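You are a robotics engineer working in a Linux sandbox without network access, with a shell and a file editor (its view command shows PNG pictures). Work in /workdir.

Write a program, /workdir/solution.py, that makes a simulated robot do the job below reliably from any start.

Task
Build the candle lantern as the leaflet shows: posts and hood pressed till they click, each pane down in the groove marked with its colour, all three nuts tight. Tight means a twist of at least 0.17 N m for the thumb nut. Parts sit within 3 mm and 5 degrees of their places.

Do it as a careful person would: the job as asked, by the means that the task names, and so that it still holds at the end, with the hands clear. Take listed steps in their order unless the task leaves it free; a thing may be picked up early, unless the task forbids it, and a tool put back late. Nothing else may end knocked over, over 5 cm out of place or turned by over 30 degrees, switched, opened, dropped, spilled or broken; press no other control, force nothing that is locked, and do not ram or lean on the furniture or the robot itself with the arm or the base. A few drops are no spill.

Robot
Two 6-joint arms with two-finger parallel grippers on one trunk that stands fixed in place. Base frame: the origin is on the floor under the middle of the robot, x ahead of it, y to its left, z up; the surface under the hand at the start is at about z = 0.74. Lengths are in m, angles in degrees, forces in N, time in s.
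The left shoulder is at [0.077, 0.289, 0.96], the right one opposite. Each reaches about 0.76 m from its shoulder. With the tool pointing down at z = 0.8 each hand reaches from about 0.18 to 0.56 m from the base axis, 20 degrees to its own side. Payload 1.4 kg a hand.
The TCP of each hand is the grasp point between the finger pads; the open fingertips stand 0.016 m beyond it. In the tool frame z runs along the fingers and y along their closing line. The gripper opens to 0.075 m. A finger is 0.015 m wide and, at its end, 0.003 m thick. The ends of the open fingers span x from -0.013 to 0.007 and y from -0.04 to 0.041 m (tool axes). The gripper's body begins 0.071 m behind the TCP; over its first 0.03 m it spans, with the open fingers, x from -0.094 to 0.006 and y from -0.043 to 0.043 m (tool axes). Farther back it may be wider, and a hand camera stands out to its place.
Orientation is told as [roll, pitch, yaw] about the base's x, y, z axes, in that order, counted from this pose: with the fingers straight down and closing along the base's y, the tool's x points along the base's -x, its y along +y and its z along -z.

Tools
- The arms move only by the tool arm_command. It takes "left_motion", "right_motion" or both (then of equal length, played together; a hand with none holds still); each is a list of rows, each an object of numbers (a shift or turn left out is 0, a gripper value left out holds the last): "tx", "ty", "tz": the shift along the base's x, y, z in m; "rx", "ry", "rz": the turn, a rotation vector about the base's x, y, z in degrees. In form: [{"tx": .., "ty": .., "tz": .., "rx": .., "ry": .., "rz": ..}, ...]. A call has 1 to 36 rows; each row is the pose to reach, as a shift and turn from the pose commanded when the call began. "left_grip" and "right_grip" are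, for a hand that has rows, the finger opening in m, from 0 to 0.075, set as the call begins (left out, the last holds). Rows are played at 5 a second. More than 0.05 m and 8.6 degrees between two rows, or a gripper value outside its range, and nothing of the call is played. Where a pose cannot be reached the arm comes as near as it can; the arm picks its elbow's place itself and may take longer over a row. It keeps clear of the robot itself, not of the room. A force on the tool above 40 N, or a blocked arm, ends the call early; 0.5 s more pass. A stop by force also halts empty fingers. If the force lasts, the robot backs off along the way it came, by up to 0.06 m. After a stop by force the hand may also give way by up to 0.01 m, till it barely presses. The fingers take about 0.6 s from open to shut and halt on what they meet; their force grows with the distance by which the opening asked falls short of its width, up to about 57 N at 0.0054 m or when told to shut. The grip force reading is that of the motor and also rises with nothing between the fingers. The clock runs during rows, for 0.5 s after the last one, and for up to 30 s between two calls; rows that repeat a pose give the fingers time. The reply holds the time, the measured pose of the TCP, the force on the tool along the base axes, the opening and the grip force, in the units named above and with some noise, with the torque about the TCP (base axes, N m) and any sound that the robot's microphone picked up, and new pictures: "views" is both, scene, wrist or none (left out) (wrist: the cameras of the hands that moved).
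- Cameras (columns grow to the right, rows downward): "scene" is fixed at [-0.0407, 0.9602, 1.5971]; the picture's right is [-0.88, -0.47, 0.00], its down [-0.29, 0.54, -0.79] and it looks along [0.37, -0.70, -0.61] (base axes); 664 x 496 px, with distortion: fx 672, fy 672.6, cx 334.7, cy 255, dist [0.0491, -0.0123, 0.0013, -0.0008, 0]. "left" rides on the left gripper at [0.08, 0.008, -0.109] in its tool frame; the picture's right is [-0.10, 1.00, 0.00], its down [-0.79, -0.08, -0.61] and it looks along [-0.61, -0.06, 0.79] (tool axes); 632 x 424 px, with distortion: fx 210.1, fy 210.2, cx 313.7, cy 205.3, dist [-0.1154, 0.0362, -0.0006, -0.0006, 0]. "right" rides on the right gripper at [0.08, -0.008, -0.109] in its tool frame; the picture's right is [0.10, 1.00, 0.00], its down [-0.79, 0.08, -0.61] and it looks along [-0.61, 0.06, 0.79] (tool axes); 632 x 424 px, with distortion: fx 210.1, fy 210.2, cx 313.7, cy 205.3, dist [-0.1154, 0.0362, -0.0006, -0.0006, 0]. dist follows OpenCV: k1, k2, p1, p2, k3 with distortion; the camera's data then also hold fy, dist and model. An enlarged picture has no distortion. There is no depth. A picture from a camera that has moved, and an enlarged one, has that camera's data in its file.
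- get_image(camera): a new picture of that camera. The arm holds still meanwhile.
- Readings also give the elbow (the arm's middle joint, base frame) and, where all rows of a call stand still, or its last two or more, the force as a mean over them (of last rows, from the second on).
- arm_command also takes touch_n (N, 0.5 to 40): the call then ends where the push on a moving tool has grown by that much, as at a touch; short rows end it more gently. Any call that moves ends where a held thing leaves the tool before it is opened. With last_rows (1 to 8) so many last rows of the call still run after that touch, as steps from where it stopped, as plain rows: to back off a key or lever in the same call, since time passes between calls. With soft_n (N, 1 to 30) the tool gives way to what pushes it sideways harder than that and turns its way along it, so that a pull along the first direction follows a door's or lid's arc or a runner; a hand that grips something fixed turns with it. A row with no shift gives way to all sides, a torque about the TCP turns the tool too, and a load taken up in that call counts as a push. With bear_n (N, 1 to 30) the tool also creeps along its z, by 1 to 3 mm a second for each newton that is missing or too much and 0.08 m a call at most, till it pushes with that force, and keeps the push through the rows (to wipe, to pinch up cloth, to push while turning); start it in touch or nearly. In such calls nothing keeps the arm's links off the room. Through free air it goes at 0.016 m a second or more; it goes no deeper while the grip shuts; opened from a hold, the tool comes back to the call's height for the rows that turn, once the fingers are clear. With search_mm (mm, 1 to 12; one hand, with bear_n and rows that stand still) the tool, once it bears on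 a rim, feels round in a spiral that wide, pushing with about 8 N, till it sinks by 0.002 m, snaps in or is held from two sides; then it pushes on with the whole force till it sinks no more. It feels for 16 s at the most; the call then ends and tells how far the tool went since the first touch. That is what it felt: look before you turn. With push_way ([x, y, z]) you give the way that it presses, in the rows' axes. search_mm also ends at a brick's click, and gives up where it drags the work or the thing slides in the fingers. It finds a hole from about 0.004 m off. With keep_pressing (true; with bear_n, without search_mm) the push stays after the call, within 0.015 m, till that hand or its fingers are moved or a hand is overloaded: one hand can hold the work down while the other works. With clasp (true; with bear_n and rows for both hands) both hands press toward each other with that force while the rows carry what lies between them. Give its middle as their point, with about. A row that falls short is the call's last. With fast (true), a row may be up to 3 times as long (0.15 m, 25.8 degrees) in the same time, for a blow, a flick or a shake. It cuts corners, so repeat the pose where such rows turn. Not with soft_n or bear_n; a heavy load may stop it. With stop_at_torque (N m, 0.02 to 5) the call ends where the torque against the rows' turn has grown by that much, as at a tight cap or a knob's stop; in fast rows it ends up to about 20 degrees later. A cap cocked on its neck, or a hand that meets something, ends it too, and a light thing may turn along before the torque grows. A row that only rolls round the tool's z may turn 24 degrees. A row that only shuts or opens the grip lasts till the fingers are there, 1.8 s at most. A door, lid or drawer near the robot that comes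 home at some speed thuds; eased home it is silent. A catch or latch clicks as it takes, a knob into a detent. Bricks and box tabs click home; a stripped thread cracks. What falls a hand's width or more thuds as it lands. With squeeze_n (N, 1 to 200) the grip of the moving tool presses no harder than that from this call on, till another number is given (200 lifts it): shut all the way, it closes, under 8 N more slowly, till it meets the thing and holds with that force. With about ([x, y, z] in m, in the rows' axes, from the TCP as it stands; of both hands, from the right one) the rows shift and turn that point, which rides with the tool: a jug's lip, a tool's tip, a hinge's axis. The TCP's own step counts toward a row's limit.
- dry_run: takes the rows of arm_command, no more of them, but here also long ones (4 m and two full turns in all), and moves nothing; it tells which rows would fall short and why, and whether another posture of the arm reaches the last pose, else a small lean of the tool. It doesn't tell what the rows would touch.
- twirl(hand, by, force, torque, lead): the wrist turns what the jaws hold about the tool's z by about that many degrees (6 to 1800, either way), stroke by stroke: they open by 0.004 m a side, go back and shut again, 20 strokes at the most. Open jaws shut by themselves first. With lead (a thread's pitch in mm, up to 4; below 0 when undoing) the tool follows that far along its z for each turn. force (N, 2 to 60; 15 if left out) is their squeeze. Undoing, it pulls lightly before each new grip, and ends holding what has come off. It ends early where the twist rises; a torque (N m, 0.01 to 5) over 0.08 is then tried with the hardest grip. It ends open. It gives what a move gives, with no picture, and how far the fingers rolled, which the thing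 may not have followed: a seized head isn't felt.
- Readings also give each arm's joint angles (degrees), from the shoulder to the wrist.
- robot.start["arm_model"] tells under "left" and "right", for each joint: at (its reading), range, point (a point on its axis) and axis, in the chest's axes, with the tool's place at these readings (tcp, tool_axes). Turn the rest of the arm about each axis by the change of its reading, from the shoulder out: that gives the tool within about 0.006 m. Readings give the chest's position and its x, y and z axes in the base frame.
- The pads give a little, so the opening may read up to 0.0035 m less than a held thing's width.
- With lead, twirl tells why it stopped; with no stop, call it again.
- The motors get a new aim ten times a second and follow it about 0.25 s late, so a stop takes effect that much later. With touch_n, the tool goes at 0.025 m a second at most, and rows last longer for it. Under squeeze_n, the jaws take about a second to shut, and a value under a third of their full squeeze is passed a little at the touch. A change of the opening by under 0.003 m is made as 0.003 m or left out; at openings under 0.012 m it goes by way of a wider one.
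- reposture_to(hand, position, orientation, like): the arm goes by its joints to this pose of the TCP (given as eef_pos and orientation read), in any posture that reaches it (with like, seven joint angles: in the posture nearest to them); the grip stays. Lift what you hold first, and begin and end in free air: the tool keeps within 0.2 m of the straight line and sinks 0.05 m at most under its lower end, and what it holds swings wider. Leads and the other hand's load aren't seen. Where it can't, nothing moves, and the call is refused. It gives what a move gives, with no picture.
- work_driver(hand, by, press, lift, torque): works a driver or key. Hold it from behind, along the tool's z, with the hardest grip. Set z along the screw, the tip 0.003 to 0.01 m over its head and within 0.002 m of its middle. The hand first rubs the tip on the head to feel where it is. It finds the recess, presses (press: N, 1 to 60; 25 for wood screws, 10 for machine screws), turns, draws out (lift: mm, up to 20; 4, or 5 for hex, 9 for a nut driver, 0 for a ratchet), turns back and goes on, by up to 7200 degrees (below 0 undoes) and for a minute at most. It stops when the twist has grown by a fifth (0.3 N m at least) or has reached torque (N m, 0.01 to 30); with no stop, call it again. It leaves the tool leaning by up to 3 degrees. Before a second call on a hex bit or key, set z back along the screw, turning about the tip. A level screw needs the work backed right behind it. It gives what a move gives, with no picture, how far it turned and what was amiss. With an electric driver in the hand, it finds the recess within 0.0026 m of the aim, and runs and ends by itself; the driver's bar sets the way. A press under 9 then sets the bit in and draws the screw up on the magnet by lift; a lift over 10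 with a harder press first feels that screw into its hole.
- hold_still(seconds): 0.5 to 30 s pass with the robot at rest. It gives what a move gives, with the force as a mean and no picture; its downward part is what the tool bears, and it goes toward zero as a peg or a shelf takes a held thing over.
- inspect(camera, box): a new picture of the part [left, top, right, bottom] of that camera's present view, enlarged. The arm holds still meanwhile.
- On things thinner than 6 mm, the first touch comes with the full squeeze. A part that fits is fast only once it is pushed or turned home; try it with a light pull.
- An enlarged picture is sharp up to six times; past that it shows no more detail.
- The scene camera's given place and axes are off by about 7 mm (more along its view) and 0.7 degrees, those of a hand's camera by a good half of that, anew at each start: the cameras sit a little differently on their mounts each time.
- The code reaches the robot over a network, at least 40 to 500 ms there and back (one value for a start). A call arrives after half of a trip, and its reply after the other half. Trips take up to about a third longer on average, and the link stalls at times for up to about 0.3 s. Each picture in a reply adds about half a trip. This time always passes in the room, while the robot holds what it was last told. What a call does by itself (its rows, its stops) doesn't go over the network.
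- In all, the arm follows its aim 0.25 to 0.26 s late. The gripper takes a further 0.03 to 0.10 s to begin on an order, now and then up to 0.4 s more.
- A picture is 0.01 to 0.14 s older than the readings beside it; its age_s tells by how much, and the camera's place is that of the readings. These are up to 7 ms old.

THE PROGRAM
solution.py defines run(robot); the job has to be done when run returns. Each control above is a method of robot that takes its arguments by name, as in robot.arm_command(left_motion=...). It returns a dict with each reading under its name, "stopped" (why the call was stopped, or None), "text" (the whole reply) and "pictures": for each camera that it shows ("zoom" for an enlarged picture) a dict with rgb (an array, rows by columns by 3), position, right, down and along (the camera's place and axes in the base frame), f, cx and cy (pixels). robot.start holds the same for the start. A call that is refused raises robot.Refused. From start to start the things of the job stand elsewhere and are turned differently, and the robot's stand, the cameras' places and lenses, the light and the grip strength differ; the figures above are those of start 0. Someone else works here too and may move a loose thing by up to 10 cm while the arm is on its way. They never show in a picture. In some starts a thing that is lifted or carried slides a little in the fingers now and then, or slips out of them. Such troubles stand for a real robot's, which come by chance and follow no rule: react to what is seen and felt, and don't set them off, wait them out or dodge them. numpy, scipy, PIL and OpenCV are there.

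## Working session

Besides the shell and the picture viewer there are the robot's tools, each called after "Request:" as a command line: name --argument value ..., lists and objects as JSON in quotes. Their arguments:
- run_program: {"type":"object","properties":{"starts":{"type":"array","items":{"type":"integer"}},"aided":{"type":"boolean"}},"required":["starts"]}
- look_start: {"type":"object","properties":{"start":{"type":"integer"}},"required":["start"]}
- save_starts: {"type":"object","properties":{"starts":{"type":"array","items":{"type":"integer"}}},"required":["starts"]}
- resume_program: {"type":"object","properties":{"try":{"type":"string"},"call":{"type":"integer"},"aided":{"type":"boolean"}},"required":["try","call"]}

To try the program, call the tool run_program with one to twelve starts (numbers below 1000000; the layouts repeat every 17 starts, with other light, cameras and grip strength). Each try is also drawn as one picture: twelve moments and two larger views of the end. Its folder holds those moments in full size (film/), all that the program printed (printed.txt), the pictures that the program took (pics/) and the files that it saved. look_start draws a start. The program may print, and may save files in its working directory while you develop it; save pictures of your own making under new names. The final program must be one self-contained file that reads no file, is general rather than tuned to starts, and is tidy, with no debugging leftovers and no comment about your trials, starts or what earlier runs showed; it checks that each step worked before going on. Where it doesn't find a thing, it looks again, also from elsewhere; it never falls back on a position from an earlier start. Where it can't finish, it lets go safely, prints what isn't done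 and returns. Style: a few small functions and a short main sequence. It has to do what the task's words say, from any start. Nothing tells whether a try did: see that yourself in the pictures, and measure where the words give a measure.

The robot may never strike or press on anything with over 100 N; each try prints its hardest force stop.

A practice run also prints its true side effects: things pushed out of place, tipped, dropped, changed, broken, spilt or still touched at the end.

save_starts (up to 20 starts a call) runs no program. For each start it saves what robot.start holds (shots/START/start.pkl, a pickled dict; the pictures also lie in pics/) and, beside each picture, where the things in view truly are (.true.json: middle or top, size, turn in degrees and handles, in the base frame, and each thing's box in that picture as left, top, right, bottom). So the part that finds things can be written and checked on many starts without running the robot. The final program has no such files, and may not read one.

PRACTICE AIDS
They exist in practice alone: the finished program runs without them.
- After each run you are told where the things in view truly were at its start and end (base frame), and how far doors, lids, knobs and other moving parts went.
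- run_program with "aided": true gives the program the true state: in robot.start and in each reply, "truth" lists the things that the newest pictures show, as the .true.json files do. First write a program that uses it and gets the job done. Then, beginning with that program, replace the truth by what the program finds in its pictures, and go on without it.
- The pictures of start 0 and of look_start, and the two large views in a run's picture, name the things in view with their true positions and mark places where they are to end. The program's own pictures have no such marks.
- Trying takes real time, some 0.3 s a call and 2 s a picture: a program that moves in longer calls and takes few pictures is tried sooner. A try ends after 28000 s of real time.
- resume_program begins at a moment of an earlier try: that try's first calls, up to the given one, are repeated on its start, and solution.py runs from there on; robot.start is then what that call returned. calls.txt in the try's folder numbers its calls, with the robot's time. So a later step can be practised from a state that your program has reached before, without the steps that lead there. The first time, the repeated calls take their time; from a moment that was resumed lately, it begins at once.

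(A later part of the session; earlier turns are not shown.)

Request:
run_program --starts '[206,213,215,217,208,216,209,211,220,210,204,205]'

```text
start 206: the program ran to its end; ended at 2638 s after 1417 calls; force stops 0; side effects: none; picture: runs/023_start206/film.png
truly, at the start (base frame, m): lantern base middle [0.573, 0.074, 0.815], turned -1.0 degrees; column sleeve middle [0.468, -0.209, 0.804], turned -105.0 degrees; column sleeve middle [0.459, -0.244, 0.804], turned -105.0 degrees; column sleeve middle [0.449, -0.278, 0.804], turned -105.0 degrees; candle cup middle [0.723, -0.319, 0.749], turned -41.0 degrees; lantern candle middle [0.393, 0.285, 0.775], turned -86.0 degrees; slotted frame middle [0.692, 0.284, 0.746], turned -103.0 degrees; orange pane middle [0.477, 0.396, 0.808], turned 4.0 degrees; teal pane middle [0.479, 0.36, 0.808], turned 4.0 degrees; orange pane middle [0.486, 0.252, 0.808], turned 4.0 degrees; teal pane middle [0.481, 0.324, 0.808], turned 4.0 degrees; orange pane middle [0.483, 0.288, 0.808], turned 4.0 degrees; teal pane middle [0.488, 0.216, 0.808], turned 4.0 degrees; copper roof middle [0.652, -0.146, 0.773], turned 6.0 degrees; corner post middle [0.497, -0.105, 0.804], turned -105.0 degrees; thumb nut middle [0.425, 0.087, 0.747], turned -172.0 degrees
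truly, at the end (base frame, m): lantern base middle [0.439, 0.048, 0.815], turned -73.0 degrees; column sleeve middle [0.46, -0.022, 0.804], turned -119.0 degrees; column sleeve middle [0.49, 0.103, 0.804], turned -54.0 degrees; column sleeve middle [0.367, 0.065, 0.804], turned -59.0 degrees; candle cup middle [0.439, 0.049, 0.76], turned 50.0 degrees; lantern candle middle [0.44, 0.048, 0.789], turned -131.0 degrees; slotted frame middle [0.439, 0.049, 0.858], turned -73.0 degrees; orange pane middle [0.453, 0.111, 0.811], turned -13.0 degrees; teal pane middle [0.424, -0.014, 0.811], turned -13.0 degrees; orange pane middle [0.485, 0.005, 0.811], turned -133.0 degrees; teal pane middle [0.501, 0.068, 0.811], turned -73.0 degrees; orange pane middle [0.377, 0.03, 0.811], turned -73.0 degrees; teal pane middle [0.392, 0.093, 0.811], turned -133.0 degrees; copper roof middle [0.439, 0.049, 0.897], turned 47.0 degrees; corner post middle [0.511, 0.031, 0.804], turned -118.0 degrees; thumb nut middle [0.46, -0.022, 0.886], turned 39.0 degrees

start 213: the program ran to its end; ended at 2914 s after 1317 calls; force stops 0; side effects: none; picture: runs/023_start213/film.png
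truly, at the start (base frame, m): lantern base middle [0.52, 0.077, 0.815], turned -2.0 degrees; column sleeve middle [0.484, -0.202, 0.804], turned -92.0 degrees; column sleeve middle [0.483, -0.238, 0.804], turned -92.0 degrees; column sleeve middle [0.481, -0.274, 0.804], turned -92.0 degrees; candle cup middle [0.664, -0.384, 0.749], turned -43.0 degrees; lantern candle middle [0.63, 0.435, 0.775], turned -89.0 degrees; slotted frame middle [0.643, 0.292, 0.746], turned -179.0 degrees; orange pane middle [0.446, 0.426, 0.808], turned 8.0 degrees; teal pane middle [0.451, 0.391, 0.808], turned 8.0 degrees; orange pane middle [0.465, 0.284, 0.808], turned 8.0 degrees; teal pane middle [0.456, 0.355, 0.808], turned 8.0 degrees; orange pane middle [0.46, 0.319, 0.808], turned 8.0 degrees; teal pane middle [0.47, 0.248, 0.808], turned 8.0 degrees; copper roof middle [0.669, -0.17, 0.773], turned -168.0 degrees; corner post middle [0.489, -0.094, 0.804], turned -92.0 degrees; thumb nut middle [0.375, -0.051, 0.747], turned 41.0 degrees
truly, at the end (base frame, m): lantern base middle [0.431, 0.04, 0.815], turned -83.0 degrees; column sleeve middle [0.44, -0.034, 0.804], turned -53.0 degrees; column sleeve middle [0.491, 0.084, 0.804], turned -53.0 degrees; column sleeve middle [0.364, 0.07, 0.804], turned -39.0 degrees; candle cup middle [0.432, 0.04, 0.76], turned 39.0 degrees; lantern candle middle [0.432, 0.04, 0.789], turned -158.0 degrees; slotted frame middle [0.432, 0.04, 0.858], turned -143.0 degrees; orange pane middle [0.457, 0.099, 0.811], turned -23.0 degrees; teal pane middle [0.394, 0.091, 0.811], turned 37.0 degrees; orange pane middle [0.47, -0.012, 0.811], turned 37.0 degrees; teal pane middle [0.406, -0.019, 0.811], turned -23.0 degrees; orange pane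 middle [0.367, 0.032, 0.811], turned -83.0 degrees; copper roof middle [0.432, 0.04, 0.897], turned -83.0 degrees; corner post middle [0.499, 0.01, 0.805], turned -114.0 degrees; thumb nut middle [0.491, 0.084, 0.886], turned -31.0 degrees; corner post middle [0.372, -0.004, 0.805], turned -99.0 degrees
Mishap: the fingers missed the frame
Mishap: the fingers missed the nut

start 215: the program ran to its end; ended at 2863 s after 1296 calls; force stops 0; side effects: none; picture: runs/023_start215/film.png
truly, at the start (base frame, m): lantern base middle [0.527, 0.029, 0.815], turned -156.0 degrees; column sleeve middle [0.425, -0.253, 0.804], turned -88.0 degrees; column sleeve middle [0.426, -0.289, 0.804], turned -88.0 degrees; column sleeve middle [0.427, -0.325, 0.804], turned -88.0 degrees; candle cup middle [0.616, -0.45, 0.749], turned 113.0 degrees; lantern candle middle [0.63, 0.447, 0.775], turned -87.0 degrees; slotted frame middle [0.632, 0.276, 0.746], turned 71.0 degrees; orange pane middle [0.404, 0.364, 0.808], turned 2.0 degrees; teal pane middle [0.405, 0.328, 0.808], turned 2.0 degrees; orange pane middle [0.408, 0.22, 0.808], turned 2.0 degrees; teal pane middle [0.406, 0.292, 0.808], turned 2.0 degrees; orange pane middle [0.407, 0.256, 0.808], turned 2.0 degrees; teal pane middle [0.409, 0.184, 0.808], turned 2.0 degrees; copper roof middle [0.557, -0.197, 0.773], turned -95.0 degrees; corner post middle [0.423, -0.145, 0.804], turned -88.0 degrees; thumb nut middle [0.346, 0.082, 0.747], turned -55.0 degrees
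truly, at the end (base frame, m): lantern base middle [0.404, 0.038, 0.815], turned -102.0 degrees; column sleeve middle [0.475, 0.061, 0.804], turned -57.0 degrees; column sleeve middle [0.388, -0.035, 0.804], turned -42.0 degrees; column sleeve middle [0.349, 0.087, 0.804], turned -27.0 degrees; candle cup middle [0.404, 0.038, 0.76], turned 176.0 degrees; lantern candle middle [0.403, 0.038, 0.789], turned -145.0 degrees; slotted frame middle [0.404, 0.038, 0.858], turned 78.0 degrees; orange pane middle [0.446, 0.086, 0.811], turned -42.0 degrees; teal pane middle [0.384, 0.099, 0.811], turned 18.0 degrees; orange pane middle [0.424, -0.023, 0.811], turned 18.0 degrees; teal pane middle [0.361, -0.01, 0.811], turned -42.0 degrees; orange pane middle [0.341, 0.051, 0.811], turned -102.0 degrees; teal pane middle [0.466, 0.025, 0.811], turned 78.0 degrees; copper roof middle [0.404, 0.039, 0.897], turned -102.0 degrees; corner post middle [0.459, -0.012, 0.805], turned -57.0 degrees; thumb nut middle [0.349, 0.087, 0.886], turned -120.0 degrees
Mishap: not found: base

start 217: the program ran to its end; ended at 2916 s after 1330 calls; force stops 0; side effects: none; picture: runs/023_start217/film.png
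truly, at the start (base frame, m): lantern base middle [0.606, 0.068, 0.815], turned 1.0 degrees; column sleeve middle [0.479, -0.167, 0.804], turned -91.0 degrees; column sleeve middle [0.478, -0.203, 0.804], turned -91.0 degrees; column sleeve middle [0.478, -0.239, 0.804], turned -91.0 degrees; candle cup middle [0.619, -0.302, 0.749], turned -19.0 degrees; lantern candle middle [0.643, 0.51, 0.775], turned -7.0 degrees; slotted frame middle [0.664, 0.297, 0.746], turned -64.0 degrees; orange pane middle [0.422, 0.38, 0.808], turned 7.0 degrees; teal pane middle [0.426, 0.345, 0.808], turned 7.0 degrees; orange pane middle [0.439, 0.237, 0.808], turned 7.0 degrees; teal pane middle [0.431, 0.309, 0.808], turned 7.0 degrees; orange pane middle [0.435, 0.273, 0.808], turned 7.0 degrees; teal pane middle [0.443, 0.202, 0.808], turned 7.0 degrees; copper roof middle [0.674, -0.146, 0.773], turned 92.0 degrees; corner post middle [0.482, -0.059, 0.804], turned -91.0 degrees; thumb nut middle [0.392, -0.08, 0.747], turned -1.0 degrees
truly, at the end (base frame, m): lantern base middle [0.447, 0.076, 0.815], turned -74.0 degrees; column sleeve middle [0.469, 0.006, 0.804], turned -59.0 degrees; column sleeve middle [0.498, 0.129, 0.804], turned -44.0 degrees; column sleeve middle [0.375, 0.094, 0.804], turned -59.0 degrees; candle cup middle [0.447, 0.076, 0.76], turned 100.0 degrees; lantern candle middle [0.448, 0.075, 0.789], turned -35.0 degrees; slotted frame middle [0.448, 0.077, 0.858], turned -133.0 degrees; orange pane middle [0.463, 0.139, 0.811], turned -13.0 degrees; teal pane middle [0.401, 0.121, 0.811], turned 46.0 degrees; orange pane middle [0.494, 0.033, 0.811], turned 47.0 degrees; teal pane middle [0.432, 0.014, 0.811], turned -13.0 degrees; orange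 pane middle [0.386, 0.058, 0.811], turned -73.0 degrees; teal pane middle [0.509, 0.095, 0.811], turned -73.0 degrees; copper roof middle [0.448, 0.076, 0.897], turned 166.0 degrees; corner post middle [0.519, 0.059, 0.804], turned -59.0 degrees; thumb nut middle [0.468, 0.005, 0.886], turned -71.0 degrees
Mishap: the fingers missed the cup
Mishap: stopped in row 7 (left hand): the held thing left the tool; the commanded pose is now the measured one
Mishap: stopped in row 7 (left hand): the held thing left the tool; the commanded pose is now the measured one
Mishap: the hood does not sit in its place
Mishap: the hood does not stand up

start 208: the program ran to its end; ended at 3061 s after 1346 calls; force stops 0; side effects: none; picture: runs/023_start208/film.png
truly, at the start (base frame, m): lantern base middle [0.537, 0.027, 0.815], turned 2.0 degrees; column sleeve middle [0.473, -0.206, 0.804], turned -92.0 degrees; column sleeve middle [0.471, -0.242, 0.804], turned -92.0 degrees; column sleeve middle [0.47, -0.278, 0.804], turned -92.0 degrees; candle cup middle [0.672, -0.369, 0.749], turned 82.0 degrees; lantern candle middle [0.775, 0.399, 0.775], turned 145.0 degrees; slotted frame middle [0.613, 0.287, 0.746], turned -59.0 degrees; orange pane middle [0.44, 0.37, 0.808], turned -7.0 degrees; teal pane middle [0.436, 0.334, 0.808], turned -7.0 degrees; orange pane middle [0.423, 0.227, 0.808], turned -7.0 degrees; teal pane middle [0.431, 0.298, 0.808], turned -7.0 degrees; orange pane middle [0.427, 0.263, 0.808], turned -7.0 degrees; teal pane middle [0.419, 0.191, 0.808], turned -7.0 degrees; copper roof middle [0.656, -0.195, 0.773], turned -59.0 degrees; corner post middle [0.476, -0.098, 0.804], turned -92.0 degrees; thumb nut middle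 [0.395, -0.038, 0.747], turned -92.0 degrees
truly, at the end (base frame, m): lantern base middle [0.436, 0.039, 0.815], turned -76.0 degrees; column sleeve middle [0.453, -0.032, 0.804], turned -61.0 degrees; column sleeve middle [0.489, 0.09, 0.804], turned -46.0 degrees; column sleeve middle [0.365, 0.06, 0.804], turned -46.0 degrees; candle cup middle [0.436, 0.04, 0.76], turned 155.0 degrees; slotted frame middle [0.436, 0.038, 0.858], turned -137.0 degrees; orange pane middle [0.454, 0.1, 0.811], turned -17.0 degrees; teal pane middle [0.418, -0.022, 0.811], turned -17.0 degrees; orange pane middle [0.48, -0.008, 0.811], turned -136.0 degrees; teal pane middle [0.498, 0.054, 0.811], turned -76.0 degrees; orange pane middle [0.373, 0.024, 0.811], turned -76.0 degrees; teal pane middle [0.392, 0.085, 0.811], turned -136.0 degrees; copper roof middle [0.436, 0.038, 0.897], turned -76.0 degrees; corner post middle [0.507, 0.018, 0.804], turned -62.0 degrees; thumb nut middle [0.365, 0.06, 0.886], turned -154.0 degrees; corner post middle [0.382, -0.012, 0.804], turned -92.0 degrees

start 216: the program ran to its end; ended at 2465 s after 1109 calls; force stops 0; side effects: lan nut2 is still touched; picture: runs/023_start216/film.png
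truly, at the start (base frame, m): lantern base middle [0.517, 0.029, 0.815], turned -8.0 degrees; column sleeve middle [0.384, -0.226, 0.804], turned -97.0 degrees; column sleeve middle [0.38, -0.262, 0.804], turned -97.0 degrees; column sleeve middle [0.376, -0.298, 0.804], turned -97.0 degrees; candle cup middle [0.519, -0.461, 0.749], turned -34.0 degrees; lantern candle middle [0.593, 0.454, 0.775], turned -120.0 degrees; slotted frame middle [0.621, 0.322, 0.746], turned -4.0 degrees; orange pane middle [0.421, 0.391, 0.808], turned -17.0 degrees; teal pane middle [0.41, 0.357, 0.808], turned -17.0 degrees; orange pane middle [0.379, 0.254, 0.808], turned -17.0 degrees; teal pane middle [0.4, 0.323, 0.808], turned -17.0 degrees; orange pane middle [0.389, 0.288, 0.808], turned -17.0 degrees; teal pane middle [0.368, 0.219, 0.808], turned -17.0 degrees; copper roof middle [0.547, -0.2, 0.773], turned -72.0 degrees; corner post middle [0.397, -0.119, 0.804], turned -97.0 degrees; thumb nut middle [0.597, 0.195, 0.747], turned -7.0 degrees
truly, at the end (base frame, m): lantern base middle [0.395, 0.039, 0.815], turned -90.0 degrees; column sleeve middle [0.396, -0.034, 0.804], turned -45.0 degrees; column sleeve middle [0.459, 0.077, 0.804], turned -60.0 degrees; column sleeve middle [0.331, 0.076, 0.804], turned -45.0 degrees; candle cup middle [0.396, 0.04, 0.76], turned 43.0 degrees; lantern candle middle [0.395, 0.039, 0.789], turned 165.0 degrees; slotted frame middle [0.395, 0.04, 0.858], turned -90.0 degrees; orange pane middle [0.427, 0.095, 0.811], turned -30.0 degrees; teal pane middle [0.364, 0.095, 0.811], turned 30.0 degrees; orange pane middle [0.427, -0.016, 0.811], turned 30.0 degrees; teal pane middle [0.363, -0.016, 0.811], turned -30.0 degrees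; orange pane middle [0.332, 0.04, 0.811], turned -90.0 degrees; teal pane middle [0.459, 0.039, 0.811], turned -90.0 degrees; copper roof middle [0.395, 0.039, 0.897], turned -90.0 degrees; corner post middle [0.46, 0.003, 0.804], turned -105.0 degrees; thumb nut middle [0.396, -0.035, 0.886], turned -114.0 degrees
Mishap: the nut is not where it was
Mishap: the nut is not where it was
Mishap: stopped in row 7 (right hand): the held thing left the tool; the commanded pose is now the measured one
Mishap: out of reach
4 if not thing.parent or thing.parent.kind is not BASE else thing.kind.mouths[0] + HOVER
                                        ^^^^^^^^^^^^^^^^^
AttributeError: 'Arm' object has no attribute 'kind'

start 209: the program ran to its end; ended at 3020 s after 1374 calls; force stops 0; side effects: none; picture: runs/023_start209/film.png
truly, at the start (base frame, m): lantern base middle [0.532, -0.015, 0.815], turned 2.0 degrees; column sleeve middle [0.473, -0.284, 0.804], turned -85.0 degrees; column sleeve middle [0.476, -0.32, 0.804], turned -85.0 degrees; column sleeve middle [0.479, -0.355, 0.804], turned -85.0 degrees; candle cup middle [0.773, -0.418, 0.749], turned -154.0 degrees; lantern candle middle [0.685, 0.424, 0.775], turned -35.0 degrees; slotted frame middle [0.652, 0.242, 0.746], turned 84.0 degrees; orange pane middle [0.455, 0.331, 0.808], turned 14.0 degrees; teal pane middle [0.464, 0.296, 0.808], turned 14.0 degrees; orange pane middle [0.489, 0.191, 0.808], turned 14.0 degrees; teal pane middle [0.472, 0.261, 0.808], turned 14.0 degrees; orange pane middle [0.481, 0.226, 0.808], turned 14.0 degrees; teal pane middle [0.498, 0.156, 0.808], turned 14.0 degrees; copper roof middle [0.61, -0.232, 0.773], turned -90.0 degrees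; corner post middle [0.463, -0.176, 0.804], turned -85.0 degrees; thumb nut middle [0.408, -0.019, 0.747], turned -98.0 degrees
truly, at the end (base frame, m): lantern base middle [0.428, 0.013, 0.815], turned 35.0 degrees; column sleeve middle [0.434, -0.061, 0.804], turned -55.0 degrees; column sleeve middle [0.489, 0.056, 0.804], turned -40.0 degrees; column sleeve middle [0.361, 0.044, 0.804], turned -25.0 degrees; candle cup middle [0.427, 0.014, 0.76], turned -75.0 degrees; lantern candle middle [0.427, 0.013, 0.789], turned -106.0 degrees; slotted frame middle [0.428, 0.013, 0.858], turned 95.0 degrees; teal pane middle [0.401, -0.046, 0.811], turned -25.0 degrees; orange pane middle [0.465, -0.04, 0.811], turned -145.0 degrees; teal pane middle [0.392, 0.065, 0.811], turned 35.0 degrees; orange pane middle [0.364, 0.007, 0.811], turned -85.0 degrees; teal pane middle [0.491, 0.019, 0.811], turned -85.0 degrees; copper roof middle [0.428, 0.012, 0.897], turned -85.0 degrees; corner post middle [0.495, -0.018, 0.804], turned -55.0 degrees; thumb nut middle [0.435, -0.061, 0.886], turned -159.0 degrees; corner post middle [0.368, -0.03, 0.804], turned -40.0 degrees
Mishap: stopped in row 10 (right hand): the held thing left the tool; the commanded pose is now the measured one
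Mishap: the pane does not sit in its place
Mishap: the pane is not where it was

start 211: the program ran to its end; ended at 2431 s after 1248 calls; force stops 0; side effects: none; picture: runs/023_start211/film.png
truly, at the start (base frame, m): lantern base middle [0.563, -0.008, 0.815], turned 1.0 degrees; column sleeve middle [0.482, -0.282, 0.804], turned -94.0 degrees; column sleeve middle [0.48, -0.318, 0.804], turned -94.0 degrees; column sleeve middle [0.477, -0.354, 0.804], turned -94.0 degrees; candle cup middle [0.427, -0.091, 0.749], turned -84.0 degrees; lantern candle middle [0.512, 0.456, 0.775], turned -56.0 degrees; slotted frame middle [0.664, 0.248, 0.746], turned 35.0 degrees; orange pane middle [0.484, 0.356, 0.808], turned -8.0 degrees; teal pane middle [0.478, 0.32, 0.808], turned -8.0 degrees; orange pane middle [0.462, 0.214, 0.808], turned -8.0 degrees; teal pane middle [0.473, 0.285, 0.808], turned -8.0 degrees; orange pane middle [0.468, 0.249, 0.808], turned -8.0 degrees; teal pane middle [0.457, 0.178, 0.808], turned -8.0 degrees; copper roof middle [0.638, -0.248, 0.773], turned -103.0 degrees; corner post middle [0.489, -0.174, 0.804], turned -94.0 degrees; thumb nut middle [0.714, 0.096, 0.747], turned -100.0 degrees
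truly, at the end (base frame, m): lantern base middle [0.436, 0.029, 0.815], turned 30.0 degrees; column sleeve middle [0.435, -0.044, 0.804], turned -61.0 degrees; column sleeve middle [0.501, 0.066, 0.804], turned -61.0 degrees; column sleeve middle [0.373, 0.067, 0.804], turned -30.0 degrees; candle cup middle [0.436, 0.029, 0.76], turned -117.0 degrees; lantern candle middle [0.436, 0.028, 0.789], turned -132.0 degrees; slotted frame middle [0.437, 0.029, 0.858], turned 30.0 degrees; orange pane middle [0.468, 0.085, 0.811], turned -30.0 degrees; teal pane middle [0.405, 0.085, 0.811], turned 30.0 degrees; orange pane middle [0.468, -0.026, 0.811], turned 30.0 degrees; teal pane middle [0.404, -0.026, 0.811], turned -30.0 degrees; teal pane middle [0.5, 0.029, 0.811], turned -90.0 degrees; copper roof middle [0.437, 0.029, 0.897], turned -90.0 degrees; corner post middle [0.5, -0.008, 0.804], turned -61.0 degrees; thumb nut middle [0.5, 0.066, 0.886], turned 168.0 degrees; corner post middle [0.372, -0.007, 0.804], turned -46.0 degrees

start 220: the program ran to its end; ended at 2552 s after 1196 calls; force stops 0; side effects: none; picture: runs/023_start220/film.png
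truly, at the start (base frame, m): lantern base middle [0.539, 0.06, 0.815], turned -91.0 degrees; column sleeve middle [0.398, -0.274, 0.804], turned -92.0 degrees; column sleeve middle [0.396, -0.31, 0.804], turned -92.0 degrees; column sleeve middle [0.395, -0.346, 0.804], turned -92.0 degrees; candle cup middle [0.587, -0.352, 0.749], turned -168.0 degrees; lantern candle middle [0.69, 0.44, 0.775], turned 136.0 degrees; slotted frame middle [0.653, 0.292, 0.746], turned 175.0 degrees; orange pane middle [0.356, 0.365, 0.808], turned -4.0 degrees; teal pane middle [0.353, 0.329, 0.808], turned -4.0 degrees; orange pane middle [0.346, 0.222, 0.808], turned -4.0 degrees; teal pane middle [0.351, 0.293, 0.808], turned -4.0 degrees; orange pane middle [0.348, 0.258, 0.808], turned -4.0 degrees; teal pane middle [0.343, 0.186, 0.808], turned -4.0 degrees; copper roof middle [0.537, -0.157, 0.773], turned -95.0 degrees; corner post middle [0.402, -0.167, 0.804], turned -92.0 degrees; thumb nut middle [0.663, -0.014, 0.747], turned -33.0 degrees
truly, at the end (base frame, m): lantern base middle [0.381, 0.052, 0.815], turned 139.0 degrees; column sleeve middle [0.451, 0.077, 0.804], turned -56.0 degrees; column sleeve middle [0.366, -0.021, 0.804], turned -56.0 degrees; column sleeve middle [0.325, 0.101, 0.804], turned -24.0 degrees; candle cup middle [0.381, 0.052, 0.76], turned -104.0 degrees; lantern candle middle [0.382, 0.052, 0.789], turned 95.0 degrees; slotted frame middle [0.381, 0.052, 0.858], turned 79.0 degrees; orange pane middle [0.423, 0.1, 0.811], turned -41.0 degrees; teal pane middle [0.36, 0.112, 0.811], turned 19.0 degrees; orange pane middle [0.402, -0.008, 0.811], turned 19.0 degrees; teal pane middle [0.339, 0.003, 0.811], turned -41.0 degrees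; orange pane middle [0.317, 0.064, 0.811], turned -101.0 degrees; teal pane middle [0.443, 0.039, 0.811], turned -101.0 degrees; copper roof middle [0.382, 0.052, 0.897], turned -101.0 degrees; corner post middle [0.437, 0.003, 0.805], turned -57.0 degrees; thumb nut middle [0.451, 0.076, 0.886], turned -103.0 degrees

start 210: the program ran to its end; ended at 2782 s after 1276 calls; force stops 0; side effects: none; picture: runs/023_start210/film.png
truly, at the start (base frame, m): lantern base middle [0.57, 0.093, 0.815], turned 6.0 degrees; column sleeve middle [0.495, -0.197, 0.804], turned -88.0 degrees; column sleeve middle [0.496, -0.233, 0.804], turned -88.0 degrees; column sleeve middle [0.497, -0.269, 0.804], turned -88.0 degrees; candle cup middle [0.52, -0.375, 0.749], turned 36.0 degrees; lantern candle middle [0.522, 0.485, 0.775], turned -99.0 degrees; slotted frame middle [0.683, 0.302, 0.746], turned -172.0 degrees; orange pane middle [0.52, 0.393, 0.808], turned -30.0 degrees; teal pane middle [0.502, 0.362, 0.808], turned -30.0 degrees; orange pane middle [0.447, 0.268, 0.808], turned -30.0 degrees; teal pane middle [0.484, 0.331, 0.808], turned -30.0 degrees; orange pane middle [0.465, 0.3, 0.808], turned -30.0 degrees; teal pane middle [0.429, 0.237, 0.808], turned -30.0 degrees; copper roof middle [0.689, -0.132, 0.773], turned -86.0 degrees; corner post middle [0.491, -0.089, 0.804], turned -88.0 degrees; thumb nut middle [0.719, 0.15, 0.747], turned -72.0 degrees
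truly, at the end (base frame, m): lantern base middle [0.442, 0.041, 0.815], turned -76.0 degrees; column sleeve middle [0.46, -0.031, 0.804], turned -47.0 degrees; column sleeve middle [0.496, 0.093, 0.804], turned -47.0 degrees; column sleeve middle [0.371, 0.062, 0.804], turned -46.0 degrees; candle cup middle [0.441, 0.042, 0.76], turned 110.0 degrees; lantern candle middle [0.442, 0.042, 0.789], turned 169.0 degrees; slotted frame middle [0.442, 0.042, 0.858], turned 164.0 degrees; orange pane middle [0.46, 0.103, 0.811], turned -17.0 degrees; teal pane middle [0.424, -0.02, 0.811], turned -16.0 degrees; orange pane middle [0.486, -0.004, 0.811], turned -136.0 degrees; teal pane middle [0.504, 0.057, 0.811], turned -76.0 degrees; orange pane middle [0.379, 0.026, 0.811], turned -76.0 degrees; teal pane middle [0.398, 0.088, 0.811], turned -136.0 degrees; copper roof middle [0.442, 0.041, 0.897], turned -76.0 degrees; corner post middle [0.513, 0.021, 0.805], turned -47.0 degrees; thumb nut middle [0.495, 0.092, 0.886], turned -150.0 degrees
Mishap: the candle is not where it was

start 204: the program ran to its end; ended at 2491 s after 1268 calls; force stops 0; side effects: none; picture: runs/023_start204/film.png
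truly, at the start (base frame, m): lantern base middle [0.542, 0.029, 0.815], turned 14.0 degrees; column sleeve middle [0.382, -0.219, 0.804], turned -91.0 degrees; column sleeve middle [0.381, -0.255, 0.804], turned -91.0 degrees; column sleeve middle [0.381, -0.291, 0.804], turned -91.0 degrees; candle cup middle [0.463, -0.339, 0.749], turned 4.0 degrees; lantern candle middle [0.405, 0.429, 0.775], turned 96.0 degrees; slotted frame middle [0.577, 0.294, 0.746], turned -96.0 degrees; orange pane middle [0.387, 0.363, 0.808], turned 2.0 degrees; teal pane middle [0.388, 0.327, 0.808], turned 2.0 degrees; orange pane middle [0.393, 0.219, 0.808], turned 2.0 degrees; teal pane middle [0.39, 0.291, 0.808], turned 2.0 degrees; orange pane middle [0.391, 0.255, 0.808], turned 2.0 degrees; teal pane middle [0.394, 0.183, 0.808], turned 2.0 degrees; copper roof middle [0.631, -0.218, 0.773], turned -174.0 degrees; corner post middle [0.383, -0.111, 0.804], turned -91.0 degrees; thumb nut middle [0.373, 0.009, 0.747], turned -65.0 degrees
truly, at the end (base frame, m): lantern base middle [0.411, 0.04, 0.815], turned -81.0 degrees; column sleeve middle [0.423, -0.033, 0.804], turned -51.0 degrees; column sleeve middle [0.469, 0.087, 0.804], turned -51.0 degrees; column sleeve middle [0.342, 0.066, 0.804], turned -36.0 degrees; candle cup middle [0.411, 0.04, 0.76], turned 58.0 degrees; lantern candle middle [0.41, 0.041, 0.789], turned 120.0 degrees; slotted frame middle [0.411, 0.041, 0.858], turned 159.0 degrees; orange pane middle [0.434, 0.1, 0.811], turned -21.0 degrees; teal pane middle [0.371, 0.09, 0.811], turned 39.0 degrees; orange pane middle [0.452, -0.009, 0.811], turned 39.0 degrees; teal pane middle [0.389, -0.02, 0.811], turned -21.0 degrees; orange pane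 middle [0.348, 0.031, 0.811], turned -80.0 degrees; teal pane middle [0.474, 0.051, 0.811], turned -81.0 degrees; copper roof middle [0.412, 0.04, 0.897], turned -81.0 degrees; corner post middle [0.48, 0.014, 0.804], turned -96.0 degrees; thumb nut middle [0.342, 0.067, 0.886], turned -115.0 degrees

start 205: the program ran to its end; ended at 2690 s after 1185 calls; force stops 0; side effects: none; picture: runs/023_start205/film.png
truly, at the start (base frame, m): lantern base middle [0.515, 0.05, 0.815], turned -8.0 degrees; column sleeve middle [0.37, -0.226, 0.804], turned -99.0 degrees; column sleeve middle [0.365, -0.262, 0.804], turned -99.0 degrees; column sleeve middle [0.359, -0.297, 0.804], turned -99.0 degrees; candle cup middle [0.421, -0.409, 0.749], turned -116.0 degrees; lantern candle middle [0.551, 0.512, 0.775], turned 127.0 degrees; slotted frame middle [0.601, 0.276, 0.746], turned -95.0 degrees; orange pane middle [0.364, 0.381, 0.808], turned 13.0 degrees; teal pane middle [0.372, 0.346, 0.808], turned 13.0 degrees; orange pane middle [0.396, 0.24, 0.808], turned 13.0 degrees; teal pane middle [0.38, 0.311, 0.808], turned 13.0 degrees; orange pane middle [0.388, 0.276, 0.808], turned 13.0 degrees; teal pane middle [0.405, 0.205, 0.808], turned 13.0 degrees; copper roof middle [0.626, -0.234, 0.773], turned 100.0 degrees; corner post middle [0.386, -0.119, 0.804], turned -99.0 degrees; thumb nut middle [0.351, -0.045, 0.747], turned 97.0 degrees
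truly, at the end (base frame, m): lantern base middle [0.392, 0.042, 0.815], turned -89.0 degrees; column sleeve middle [0.394, -0.032, 0.804], turned -89.0 degrees; column sleeve middle [0.456, 0.081, 0.804], turned -44.0 degrees; column sleeve middle [0.327, 0.078, 0.804], turned -44.0 degrees; candle cup middle [0.392, 0.042, 0.76], turned -40.0 degrees; lantern candle middle [0.391, 0.042, 0.789], turned 51.0 degrees; slotted frame middle [0.392, 0.042, 0.858], turned -89.0 degrees; orange pane middle [0.423, 0.098, 0.811], turned -29.0 degrees; teal pane middle [0.359, 0.097, 0.811], turned 31.0 degrees; orange pane middle [0.425, -0.013, 0.811], turned 31.0 degrees; teal pane middle [0.361, -0.014, 0.811], turned -29.0 degrees; orange pane middle [0.329, 0.041, 0.811], turned -89.0 degrees; teal pane middle [0.456, 0.043, 0.811], turned -89.0 degrees; copper roof middle [0.393, 0.042, 0.897], turned 151.0 degrees; corner post middle [0.457, 0.006, 0.804], turned -89.0 degrees; thumb nut middle [0.456, 0.08, 0.886], turned 37.0 degrees
```

```bash
cd /workdir; for s in 206 213 215 217 208 216 209 211 220 210 204 205; do echo "== $s"; grep -E "MISHAP|GAVE|FOUND|CONFIRM|RAKE|PASS|TIGHT|FINISHED" runs/023_start$s/log.txt | sed -E 's/ cpu[0-9]+//; s/np.float64//g' | cut -c1-230; done
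```

```text
== 206
[c452 843s] PASS 1.9541593749005792 inf
[c545 982s] PASS 1.8415592349271677 inf
[c1001 1796s] TIGHT after 2296 twist 0.26
[c1208 2182s] TIGHT after 2152 twist 0.27
[c1337 2487s] TIGHT after 2176 twist 0.28
[c1353 2518s] TIGHT after 2296 twist 0.26
[c1365 2545s] TIGHT after 2152 twist 0.33
[c1416 2638s] FINISHED 0 clicks 4
== 213
[c425 905s] MISHAP ('frame', None, array([0.641, 0.299, 0.74 ])) Trouble('the fingers missed the frame') ['persist', 'install', 'bring', 'insert', 'take', 'pinch'] [('left', 0.0), ('right', 0.0246)]
[c430 914s] FOUND base 0 0.5451735083103147 None [-0.0002  0.0017  0.    ]
[c434 923s] FOUND frame 0 0.6645108255408848 None [-0.008   0.0957  0.0002]
[c470 980s] PASS 1.2615916898346933 inf
[c925 1890s] TIGHT after 2280 twist 0.29
[c1076 2259s] TIGHT after 2304 twist 0.28
[c1186 2560s] MISHAP ('nut', None, array([0.362, 0.074, 0.879])) Trouble('the fingers missed the nut') ['persist', 'install', 'screw_down', 'run_down', 'tighten', 'pinch'] [('left', 0.0), ('right', 0.0366)]
[c1191 2568s] FOUND base 0 0.5591032031444128 None [-0.0005  0.     -0.0009]
[c1198 2593s] CONFIRM nut []
[c1206 2618s] CONFIRM nut []
[c1219 2660s] CONFIRM nut []
[c1231 2704s] FOUND nut 0 0.5745335832068926 base [ 0.0003 -0.0001  0.0003]
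[c1246 2758s] TIGHT after 2432 twist 0.26
[c1262 2794s] TIGHT after 2280 twist 0.32
[c1277 2830s] TIGHT after 2304 twist 0.28
[c1316 2913s] FINISHED 0 clicks 4
== 215
[c27 86s] MISHAP None Trouble('not found: base') ['persist', 'survey', 'find_landmarks'] [('left', 0.0749), ('right', 0.0749)]
[c490 1066s] PASS 1.808541693028245 13.025066072736672
[c978 2045s] TIGHT after 2192 twist 0.27
[c1103 2378s] TIGHT after 2280 twist 0.27
[c1220 2690s] TIGHT after 2280 twist 0.29
[c1232 2717s] TIGHT after 2192 twist 0.26
[c1247 2753s] TIGHT after 2280 twist 0.30
[c1295 2862s] FINISHED 0 clicks 4
== 217
[c147 354s] MISHAP ('cup', None, array([ 0.612, -0.299,  0.74 ])) Trouble('the fingers missed the cup') ['persist', 'install', 'bring', 'insert', 'take', 'pinch'] [('left', 0.0747), ('right', 0.0)]
[c153 368s] FOUND base 0 0.6727092703956894 None [-0.0002 -0.0003  0.    ]
[c160 387s] CONFIRM cup [(0, 0.54, 268), (0, 0.53, 271), (2, 0.49, 156), (2, 0.46, 153), (1, 0.21, 271), (1, 0.17, 270)]
[c160 387s] FOUND cup 0 0.5978574841259353 None [ 0.0235 -0.0655  0.0001]
[c449 925s] PASS 1.5965085828778187 14.518913210355922
[c757 1481s] MISHAP ('nut', 'left', array([ 0.386, -0.078,  0.839])) Trouble('stopped in row 7 (left hand): the held thing left the tool; the commanded pose is now the measured one') ['persist', 'install', 'bring', 'insert', 'go_a
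[c762 1489s] FOUND base 0 0.6204830031325136 None [-0.0019  0.0027  0.    ]
[c769 1512s] CONFIRM nut [(0, 0.55, 78), (0, 0.54, 79), (2, 0.28, 101), (2, 0.28, 101), (1, 0.23, 94), (1, 0.22, 94)]
[c769 1512s] FOUND nut 0 0.5956458318991781 None [-0.0004 -0.0004 -0.0995]
[c782 1542s] MISHAP ('nut', 'left', array([ 0.387, -0.079,  0.847])) Trouble('stopped in row 7 (left hand): the held thing left the tool; the commanded pose is now the measured one') ['persist', 'install', 'bring', 'insert', 'go_a
[c787 1550s] FOUND base 0 0.6157253594979079 None [ 0.0001 -0.0002  0.    ]
[c794 1573s] CONFIRM nut [(0, 0.59, 78), (0, 0.52, 79), (2, 0.28, 100), (2, 0.24, 101), (1, 0.22, 94), (1, 0.2, 96)]
[c794 1573s] FOUND nut 0 0.603790256137508 None [ 0.0016  0.002  -0.1071]
[c927 1896s] TIGHT after 2144 twist 0.26
[c1061 2230s] TIGHT after 2368 twist 0.28
[c1194 2561s] TIGHT after 2280 twist 0.26
[c1207 2586s] TIGHT after 2144 twist 0.26
[c1223 2615s] TIGHT after 2368 twist 0.29
[c1258 2681s] MISHAP ('hood', None, array([0.44 , 0.08 , 0.921])) Trouble('the hood does not sit in its place') ['persist', 'install', 'bring', 'insert'] [('left', 0.075), ('right', 0.057)]
[c1264 2700s] FOUND base 0 0.6263304697507763 None [-0.0011 -0.0003  0.0002]
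[c1270 2716s] CONFIRM hood [(1, 0.54, 40), (1, 0.27, 55), (2, 0.27, 108), (2, 0.15, 102), (0, 0.16, 42)]
[c1270 2716s] FOUND hood 1 0.6483490025531939 None [ 0.0391  0.062  -0.1812]
[c1270 2716s] MISHAP ('hood', None, array([0.479, 0.142, 0.74 ])) Trouble('the hood does not stand up') ['persist', 'install', 'set_upright'] [('left', 0.075), ('right', 0.057)]
[c1274 2752s] FOUND base 0 0.6094594352105971 None [-0.      0.0004  0.    ]
[c1281 2776s] CONFIRM hood []
[c1289 2801s] CONFIRM hood [(2, 0.24, 81), (2, 0.51, 20), (1, 0.48, 20)]
[c1297 2816s] FOUND hood 0 0.6162052632395946 base [-0.0395 -0.062   0.1811]
[c1329 2915s] FINISHED 0 clicks 4
== 208
[c451 995s] PASS 1.804022519172576 inf
[c539 1163s] PASS 1.5826742003801186 27.815842410047235
[c939 2041s] TIGHT after 2304 twist 0.27
[c941 2043s] RAKE nut 1.3652761066029102 54 right [-0.0348 -0.0426  0.    ] [1.4, 1.4, 2.1, 3.4, 3.4, 3.5, 3.6, 4.0]
[c955 2096s] CONFIRM nut [(0, 0.73, 79), (0, 0.71, 79), (2, 0.43, 96), (2, 0.4, 95), (1, 0.34, 79), (1, 0.33, 79)]
[c955 2096s] FOUND nut 0 0.6990446216435561 None [0.0325 0.046  0.0005]
[c1149 2551s] TIGHT after 2176 twist 0.27
[c1266 2873s] TIGHT after 2280 twist 0.28
[c1281 2910s] TIGHT after 2304 twist 0.28
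[c1297 2947s] TIGHT after 2176 twist 0.29
[c1345 3061s] FINISHED 0 clicks 4
== 216
[c99 257s] MISHAP ('nut', None, array([0.341, 0.122, 0.74 ])) Trouble('the nut is not where it was') ['persist', 'move_aside', 'transfer', 'take', 'reach_for'] [('left', 0.0451), ('right', 0.0749)]
[c103 265s] FOUND base 0 0.7063527548367842 None [0.0001 0.001  0.    ]
[c110 291s] CONFIRM nut [(0, 0.69, 78), (0, 0.57, 78), (2, 0.33, 101), (2, 0.3, 100), (1, 0.28, 91), (1, 0.24, 88)]
[c110 291s] FOUND nut 0 0.725214025171067 None [ 0.026  -0.1375  0.    ]
[c127 341s] MISHAP ('nut', None, array([ 0.413, -0.076,  0.74 ])) Trouble('the nut is not where it was') ['persist', 'move_aside', 'transfer', 'take', 'reach_for'] [('left', 0.0451), ('right', 0.0368)]
[c131 350s] FOUND base 0 0.7030255136257306 None [-0.0006  0.0003  0.    ]
[c139 383s] CONFIRM nut [(0, 0.64, 78), (0, 0.64, 78), (2, 0.39, 100), (2, 0.37, 99), (1, 0.34, 102), (1, 0.18, 84)]
[c139 383s] FOUND nut 0 0.6741714375460318 None [-0.0518  0.1033  0.    ]
[c255 636s] MISHAP ('sleeve', 'right', array([ 0.386, -0.222,  0.789])) Trouble('stopped in row 7 (right hand): the held thing left the tool; the commanded pose is now the measured one') ['persist', 'install', 'bring', 'insert', '
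[c261 651s] FOUND base 0 0.6631960924142177 None [-0.0011  0.0017  0.    ]
[c264 662s] FOUND post rack 0 0.5837209165570207 None [-0.0001 -0.0002  0.    ]
[c266 666s] FOUND sleeve 0 0.6196466601969194 post rack [-0.0021 -0.0001 -0.0323]
[c500 1124s] PASS 0.8417977381655615 12.583047749233636
[c952 2055s] TIGHT after 2176 twist 0.26
[c1088 2409s] TIGHT after 2280 twist 0.27
[c1102 2445s] MISHAP ('nut', 'right', array([0.328, 0.081, 0.903])) Trouble('out of reach') ['persist', 'install', 'bring', 'insert', 'enter', 'line_up', 'reach', 'move', 'way'] [('left', 0.0749), ('right', 0.0234)]
[c1109 2465s] FOUND base 0 0.6577172085339845 None [-0.001  -0.     -0.0002]
== 209
[c114 283s] MISHAP ('nut', 'right', array([ 0.421, -0.045,  0.856])) Trouble('stopped in row 10 (right hand): the held thing left the tool; the commanded pose is now the measured one') ['persist', 'move_aside', 'transfer', 'glide'
[c119 290s] FOUND base 0 0.6860509209293606 None [-0.0009 -0.0002  0.    ]
[c126 312s] CONFIRM nut [(0, 0.71, 78), (0, 0.57, 77), (2, 0.35, 100), (2, 0.35, 99), (1, 0.31, 95), (1, 0.19, 84)]
[c126 312s] FOUND nut 0 0.7418425484636613 None [-0.0374  0.0814 -0.1161]
[c156 388s] RAKE cup 2.0443563080367544 60 right [-0.0531 -0.0144  0.    ] [2.0, 2.4, 4.1, 4.5, 12.5, 12.8, 12.8, 13.2]
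[c171 429s] CONFIRM cup [(0, 0.75, 252), (0, 0.59, 271), (2, 0.67, 163), (2, 0.57, 155), (1, 0.29, 271), (1, 0.18, 269)]
[c171 429s] FOUND cup 0 0.7109457439161968 None [0.0005 0.0031 0.0009]
[c475 1048s] PASS 1.5560223343355486 13.267043270775563
[c571 1221s] MISHAP ('pane', None, array([ 0.48 , -0.048,  0.737])) Trouble('the pane does not sit in its place') ['persist', 'install', 'bring', 'insert'] [('left', 0.0751), ('right', 0.0148)]
[c577 1236s] FOUND base 0 0.5803129414422304 None [-0.0009  0.0014  0.0001]
[c581 1244s] FOUND pane rack 0 0.5268584819988001 None [0.0007 0.0011 0.    ]
[c584 1255s] FOUND pane 0 0.7588513717097243 None [0.0493 0.1292 0.0031]
[c586 1260s] MISHAP ('pane', None, array([0.53 , 0.081, 0.74 ])) Trouble('the pane is not where it was') ['persist', 'install', 'bring', 'insert', 'take', 'reach_for'] [('left', 0.0751), ('right', 0.0229)]
[c591 1275s] FOUND base 0 0.5837058063178163 None [-0.0009 -0.0003  0.    ]
[c595 1283s] FOUND pane rack 0 0.5235231964859938 None [-0.     -0.0001  0.    ]
[c597 1287s] FOUND pane 0 0.6987110491608254 base [-0.0518 -0.1253  0.0099]
[c992 2107s] TIGHT after 2280 twist 0.27
[c1170 2519s] TIGHT after 2176 twist 0.32
[c1282 2820s] TIGHT after 2280 twist 0.27
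[c1297 2857s] TIGHT after 2280 twist 0.29
[c1312 2891s] TIGHT after 2176 twist 0.26
[c1373 3019s] FINISHED 0 clicks 4
== 211
[c439 817s] PASS 1.0544860093687356 14.445608687063404
[c856 1577s] TIGHT after 2280 twist 0.26
[c1049 1988s] TIGHT after 2184 twist 0.26
[c1179 2293s] TIGHT after 2280 twist 0.29
[c1195 2326s] TIGHT after 2280 twist 0.32
[c1210 2357s] TIGHT after 2184 twist 0.26
[c1247 2431s] FINISHED 0 clicks 4
== 220
[c880 1761s] TIGHT after 2280 twist 0.26
[c1013 2094s] TIGHT after 2280 twist 0.26
[c1132 2409s] TIGHT after 2280 twist 0.27
[c1144 2436s] TIGHT after 2280 twist 0.26
[c1158 2467s] TIGHT after 2280 twist 0.29
[c1195 2552s] FINISHED 0 clicks 4
== 210
[c174 417s] MISHAP ('candle', None, array([0.52 , 0.484, 0.74 ])) Trouble('the candle is not where it was') ['persist', 'install', 'bring', 'insert', 'take', 'reach_for'] [('left', 0.0598), ('right', 0.0623)]
[c178 426s] FOUND base 0 0.48121628576498543 None [-0.0004  0.0005  0.    ]
[c186 449s] CONFIRM candle [(0, 0.6, 135), (0, 0.5, 135), (1, 0.37, 125), (1, 0.34, 126)]
[c186 449s] FOUND candle 0 0.657522984471081 None [ 0.0515 -0.0172  0.    ]
[c454 957s] PASS 1.8035423958773151 inf
[c527 1097s] PASS 1.7940805824384083 12.227214675767197
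[c931 1934s] TIGHT after 2296 twist 0.29
[c1077 2292s] TIGHT after 2208 twist 0.26
[c1210 2632s] TIGHT after 2280 twist 0.26
[c1225 2666s] TIGHT after 2296 twist 0.29
[c1240 2700s] TIGHT after 2208 twist 0.30
[c1275 2782s] FINISHED 0 clicks 4
== 204
[c464 890s] PASS 1.075469172286953 14.111292112424145
[c959 1756s] TIGHT after 2176 twist 0.26
[c1088 2067s] TIGHT after 2280 twist 0.27
[c1202 2355s] TIGHT after 2176 twist 0.29
[c1217 2387s] TIGHT after 2176 twist 0.27
[c1231 2418s] TIGHT after 2280 twist 0.26
[c1267 2491s] FINISHED 0 clicks 4
== 205
[c453 973s] PASS 0.877031385245481 13.769186026575595
[c872 1866s] TIGHT after 2280 twist 0.30
[c999 2208s] TIGHT after 2280 twist 0.29
[c1122 2540s] TIGHT after 2280 twist 0.29
[c1136 2573s] TIGHT after 2280 twist 0.29
[c1150 2609s] TIGHT after 2280 twist 0.27
[c1184 2690s] FINISHED 0 clicks 4
```

```bash
cd /workdir && sl(){ awk -v a=$2 -v b=$3 '{n=substr($1,3)+0} n>=a&&n<=b' runs/023_start$1/log.txt | sed -E 's/ cpu[0-9]+//; s/np.float64//g; s/ +/ /g' | grep -v "candidates" | cut -c1-${4:-170}; }; sl 217 1226 1258 | grep -v "glide\|register"; echo; sl 217 1297 1329 | grep -v "glide\|register"
```

```text
[c1226 2623s] travel right cost 0.09 rows 15 of 5
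[c1228 2628s] fit#598 reach_for hood right q=0.63 at [ 0.4519 -0.367 0.7406] d [ 0.4 -0.5 0.6] [-0. -0. 0.]
[c1231 2634s] pinched hood 0.0418
[c1232 2635s] travel right cost 0.55 rows 35 of 9
[c1234 2645s] travel left cost 0.00 rows 17 of 1
[c1237 2650s] fit#601 measure hood right+left q=0.75 at [0.4387 0.0794 0.9418] d [ 0.2 0.3 -0. ] [ 0. -0.1 -0. ]
[c1237 2650s] fit#602 measure hood right+left q=0.75 at [0.4387 0.0794 0.9418] d [ 0.3 0.3 -0. ] [ 0. -0.2 0. ]
[c1237 2650s] off [-0.8 0.1 22.6] [ 0.2 -0.1 -0.2]
[c1242 2655s] fit#605 measure hood right+left q=0.76 at [0.441 0.0806 0.9367] d [ 0.1 0.1 -0.1] [-0.1 0.1 -0. ]
[c1242 2655s] fit#606 measure hood right+left q=0.77 at [0.441 0.0805 0.9367] d [ 0.2 0.1 -0.1] [-0.3 0.2 -0. ]
[c1242 2655s] off [ 1.7 0.3 17.6] [0. 0.2 0.1]
[c1245 2657s] fit#609 measure hood right+left q=0.75 at [0.4406 0.0798 0.934 ] d [-0.1 -0.1 0.1] [-0.1 0. -0. ]
[c1245 2657s] fit#610 measure hood right+left q=0.75 at [0.4406 0.0798 0.934 ] d [-0.2 -0.1 0.1] [-0.1 0. 0. ]
[c1245 2657s] off [ 0.9 0.3 14.4] [ 0. 0. -0.]
[c1246 2661s] off [0.4 0.1 8.1] [-0.1 -0.2 0. ]
[c1248 2661s] fit#613 measure hood right+left q=0.74 at [0.4407 0.08 0.9279] d [ 0.2 0.1 -0. ] [ 0.1 -0.1 0. ]
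[c1248 2661s] fit#614 measure hood right+left q=0.74 at [0.4407 0.08 0.9279] d [ 0.2 0.1 -0. ] [ 0.1 -0.1 -0. ]
[c1248 2661s] off [0.9 0.4 8.8] [-0.1 -0.3 -0. ]
[c1249 2669s] wriggled
[c1249 2669s] off [-1.1 1.1 5.3] [-0.2 0.4 0.1]
[c1250 2670s] off [-0.4 -0.6 2.2] [-0.1 0.1 -0. ]
[c1251 2672s] pressed 12
[c1252 2674s] pressed 15
[c1253 2676s] pressed 18
[c1253 2676s] pressed 21
[c1253 2676s] pressed 25
[c1253 2676s] pressed 29
[c1253 2676s] off [-3.6 2.4 -4.3] [0.1 1.2 0.3]
[c1258 2681s] fit#617 measure hood right+left q=0.71 at [0.4401 0.0796 0.9212] d [ 1.1 -0.3 0.7] [ 0.1 -0.1 0. ]
[c1258 2681s] fit#618 measure hood right+left q=0.71 at [0.4401 0.0796 0.9212] d [ 1.2 -0.4 0.7] [ 0.1 -0.3 0. ]
[c1258 2681s] off [ 0.3 -0. 1.6] [ 0. -0.1 0.1]
[c1258 2681s] SEATED hood [ 0.3 -0. 1.6] 0.1
[c1258 2681s] MISHAP ('hood', None, array([0.44 , 0.08 , 0.921])) Trouble('the hood does not sit in its place') ['persist', 'install', 'bring', 'insert'] [('left', 0.075)

[c1297 2816s] fit#729 find_again hood left+scene+scene+scene+left+right+left+right q=0.62 at [0.4396 0.0796 0.9211] d [1.1 0.1 1.4] [-0. 0.2 0. ]
[c1297 2816s] fit#730 find_again hood left+scene+scene+scene+left+right+left+right q=0.35 at [0.4823 0.1333 0.7414] d [ 3.1 -8.3 1.4] [-0. 0.4 -0. ]
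[c1297 2816s] FOUND hood 0 0.6162052632395946 base [-0.0395 -0.062 0.1811]
[c1297 2816s] PLAN hood 0.33068503436074204 10
[c1297 2816s] WAY hood 0.33068503436074204 left 10
[c1297 2816s] travel right cost 0.00 rows 14 of 1
[c1298 2845s] travel left cost 0.27 rows 26 of 10
[c1300 2853s] fit#756 reach_for hood left q=0.54 at [0.4401 0.0809 0.9216] d [0.5 1.3 0.5] [-0.2 -0.2 -0. ]
[c1304 2860s] pinched hood 0.0422
[c1306 2862s] travel left cost 0.18 rows 25 of 9
[c1307 2870s] travel right cost 0.00 rows 22 of 1
[c1310 2876s] fit#759 measure hood left+right q=0.73 at [0.4395 0.0796 0.9396] d [ 1.7 0.5 -0. ] [ 0. -0.1 0. ]
[c1310 2876s] fit#760 measure hood left+right q=0.73 at [0.4398 0.0797 0.9394] d [ 2. 0.5 -0.2] [-0.1 -0.1 -0. ]
[c1310 2876s] off [ 0. 1.1 19.7] [ 0.1 -0. 0.1]
[c1313 2879s] fit#763 measure hood left+right q=0.73 at [0.4404 0.0779 0.9371] d [ 0.1 0.1 -0.1] [-0. 0. -0.]
[c1313 2879s] fit#764 measure hood left+right q=0.73 at [0.4404 0.0779 0.937 ] d [ 0.2 0.1 -0.2] [-0.1 0.1 0. ]
[c1313 2879s] off [ 0.9 -0.1 17.5] [-0.1 -0.1 0.1]
[c1316 2882s] fit#767 measure hood left+right q=0.72 at [0.4401 0.0779 0.9344] d [ 0.2 0.1 -0.1] [ 0. -0.1 -0. ]
[c1316 2882s] fit#768 measure hood left+right q=0.72 at [0.4402 0.0779 0.9344] d [ 0.3 0.1 -0.2] [-0.1 -0.2 -0. ]
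[c1316 2882s] off [ 0.7 -0.3 14.3] [-0.1 -0.2 0.1]
[c1317 2885s] off [0.3 0.1 4.6] [-0.2 -0.2 0.1]
[c1318 2886s] off [ 0. -0. 1.1] [-0.2 -0.1 -0.1]
[c1319 2888s] pressed 12
[c1320 2890s] pressed 15
[c1321 2892s] pressed 18
[c1322 2894s] TEXT ['heard: snap']
[c1322 2894s] pressed 21
[c1322 2894s] off [ 0.1 0.3 -3.5] [ 0.1 0.1 -0.1]
[c1325 2898s] CHECKPOINT 1325 hood
[c1327 2902s] travel left cost 0.15 rows 24 of 10
[c1328 2909s] travel right cost 0.00 rows 22 of 1
[c1329 2915s] FINISHED 0 clicks 4
```

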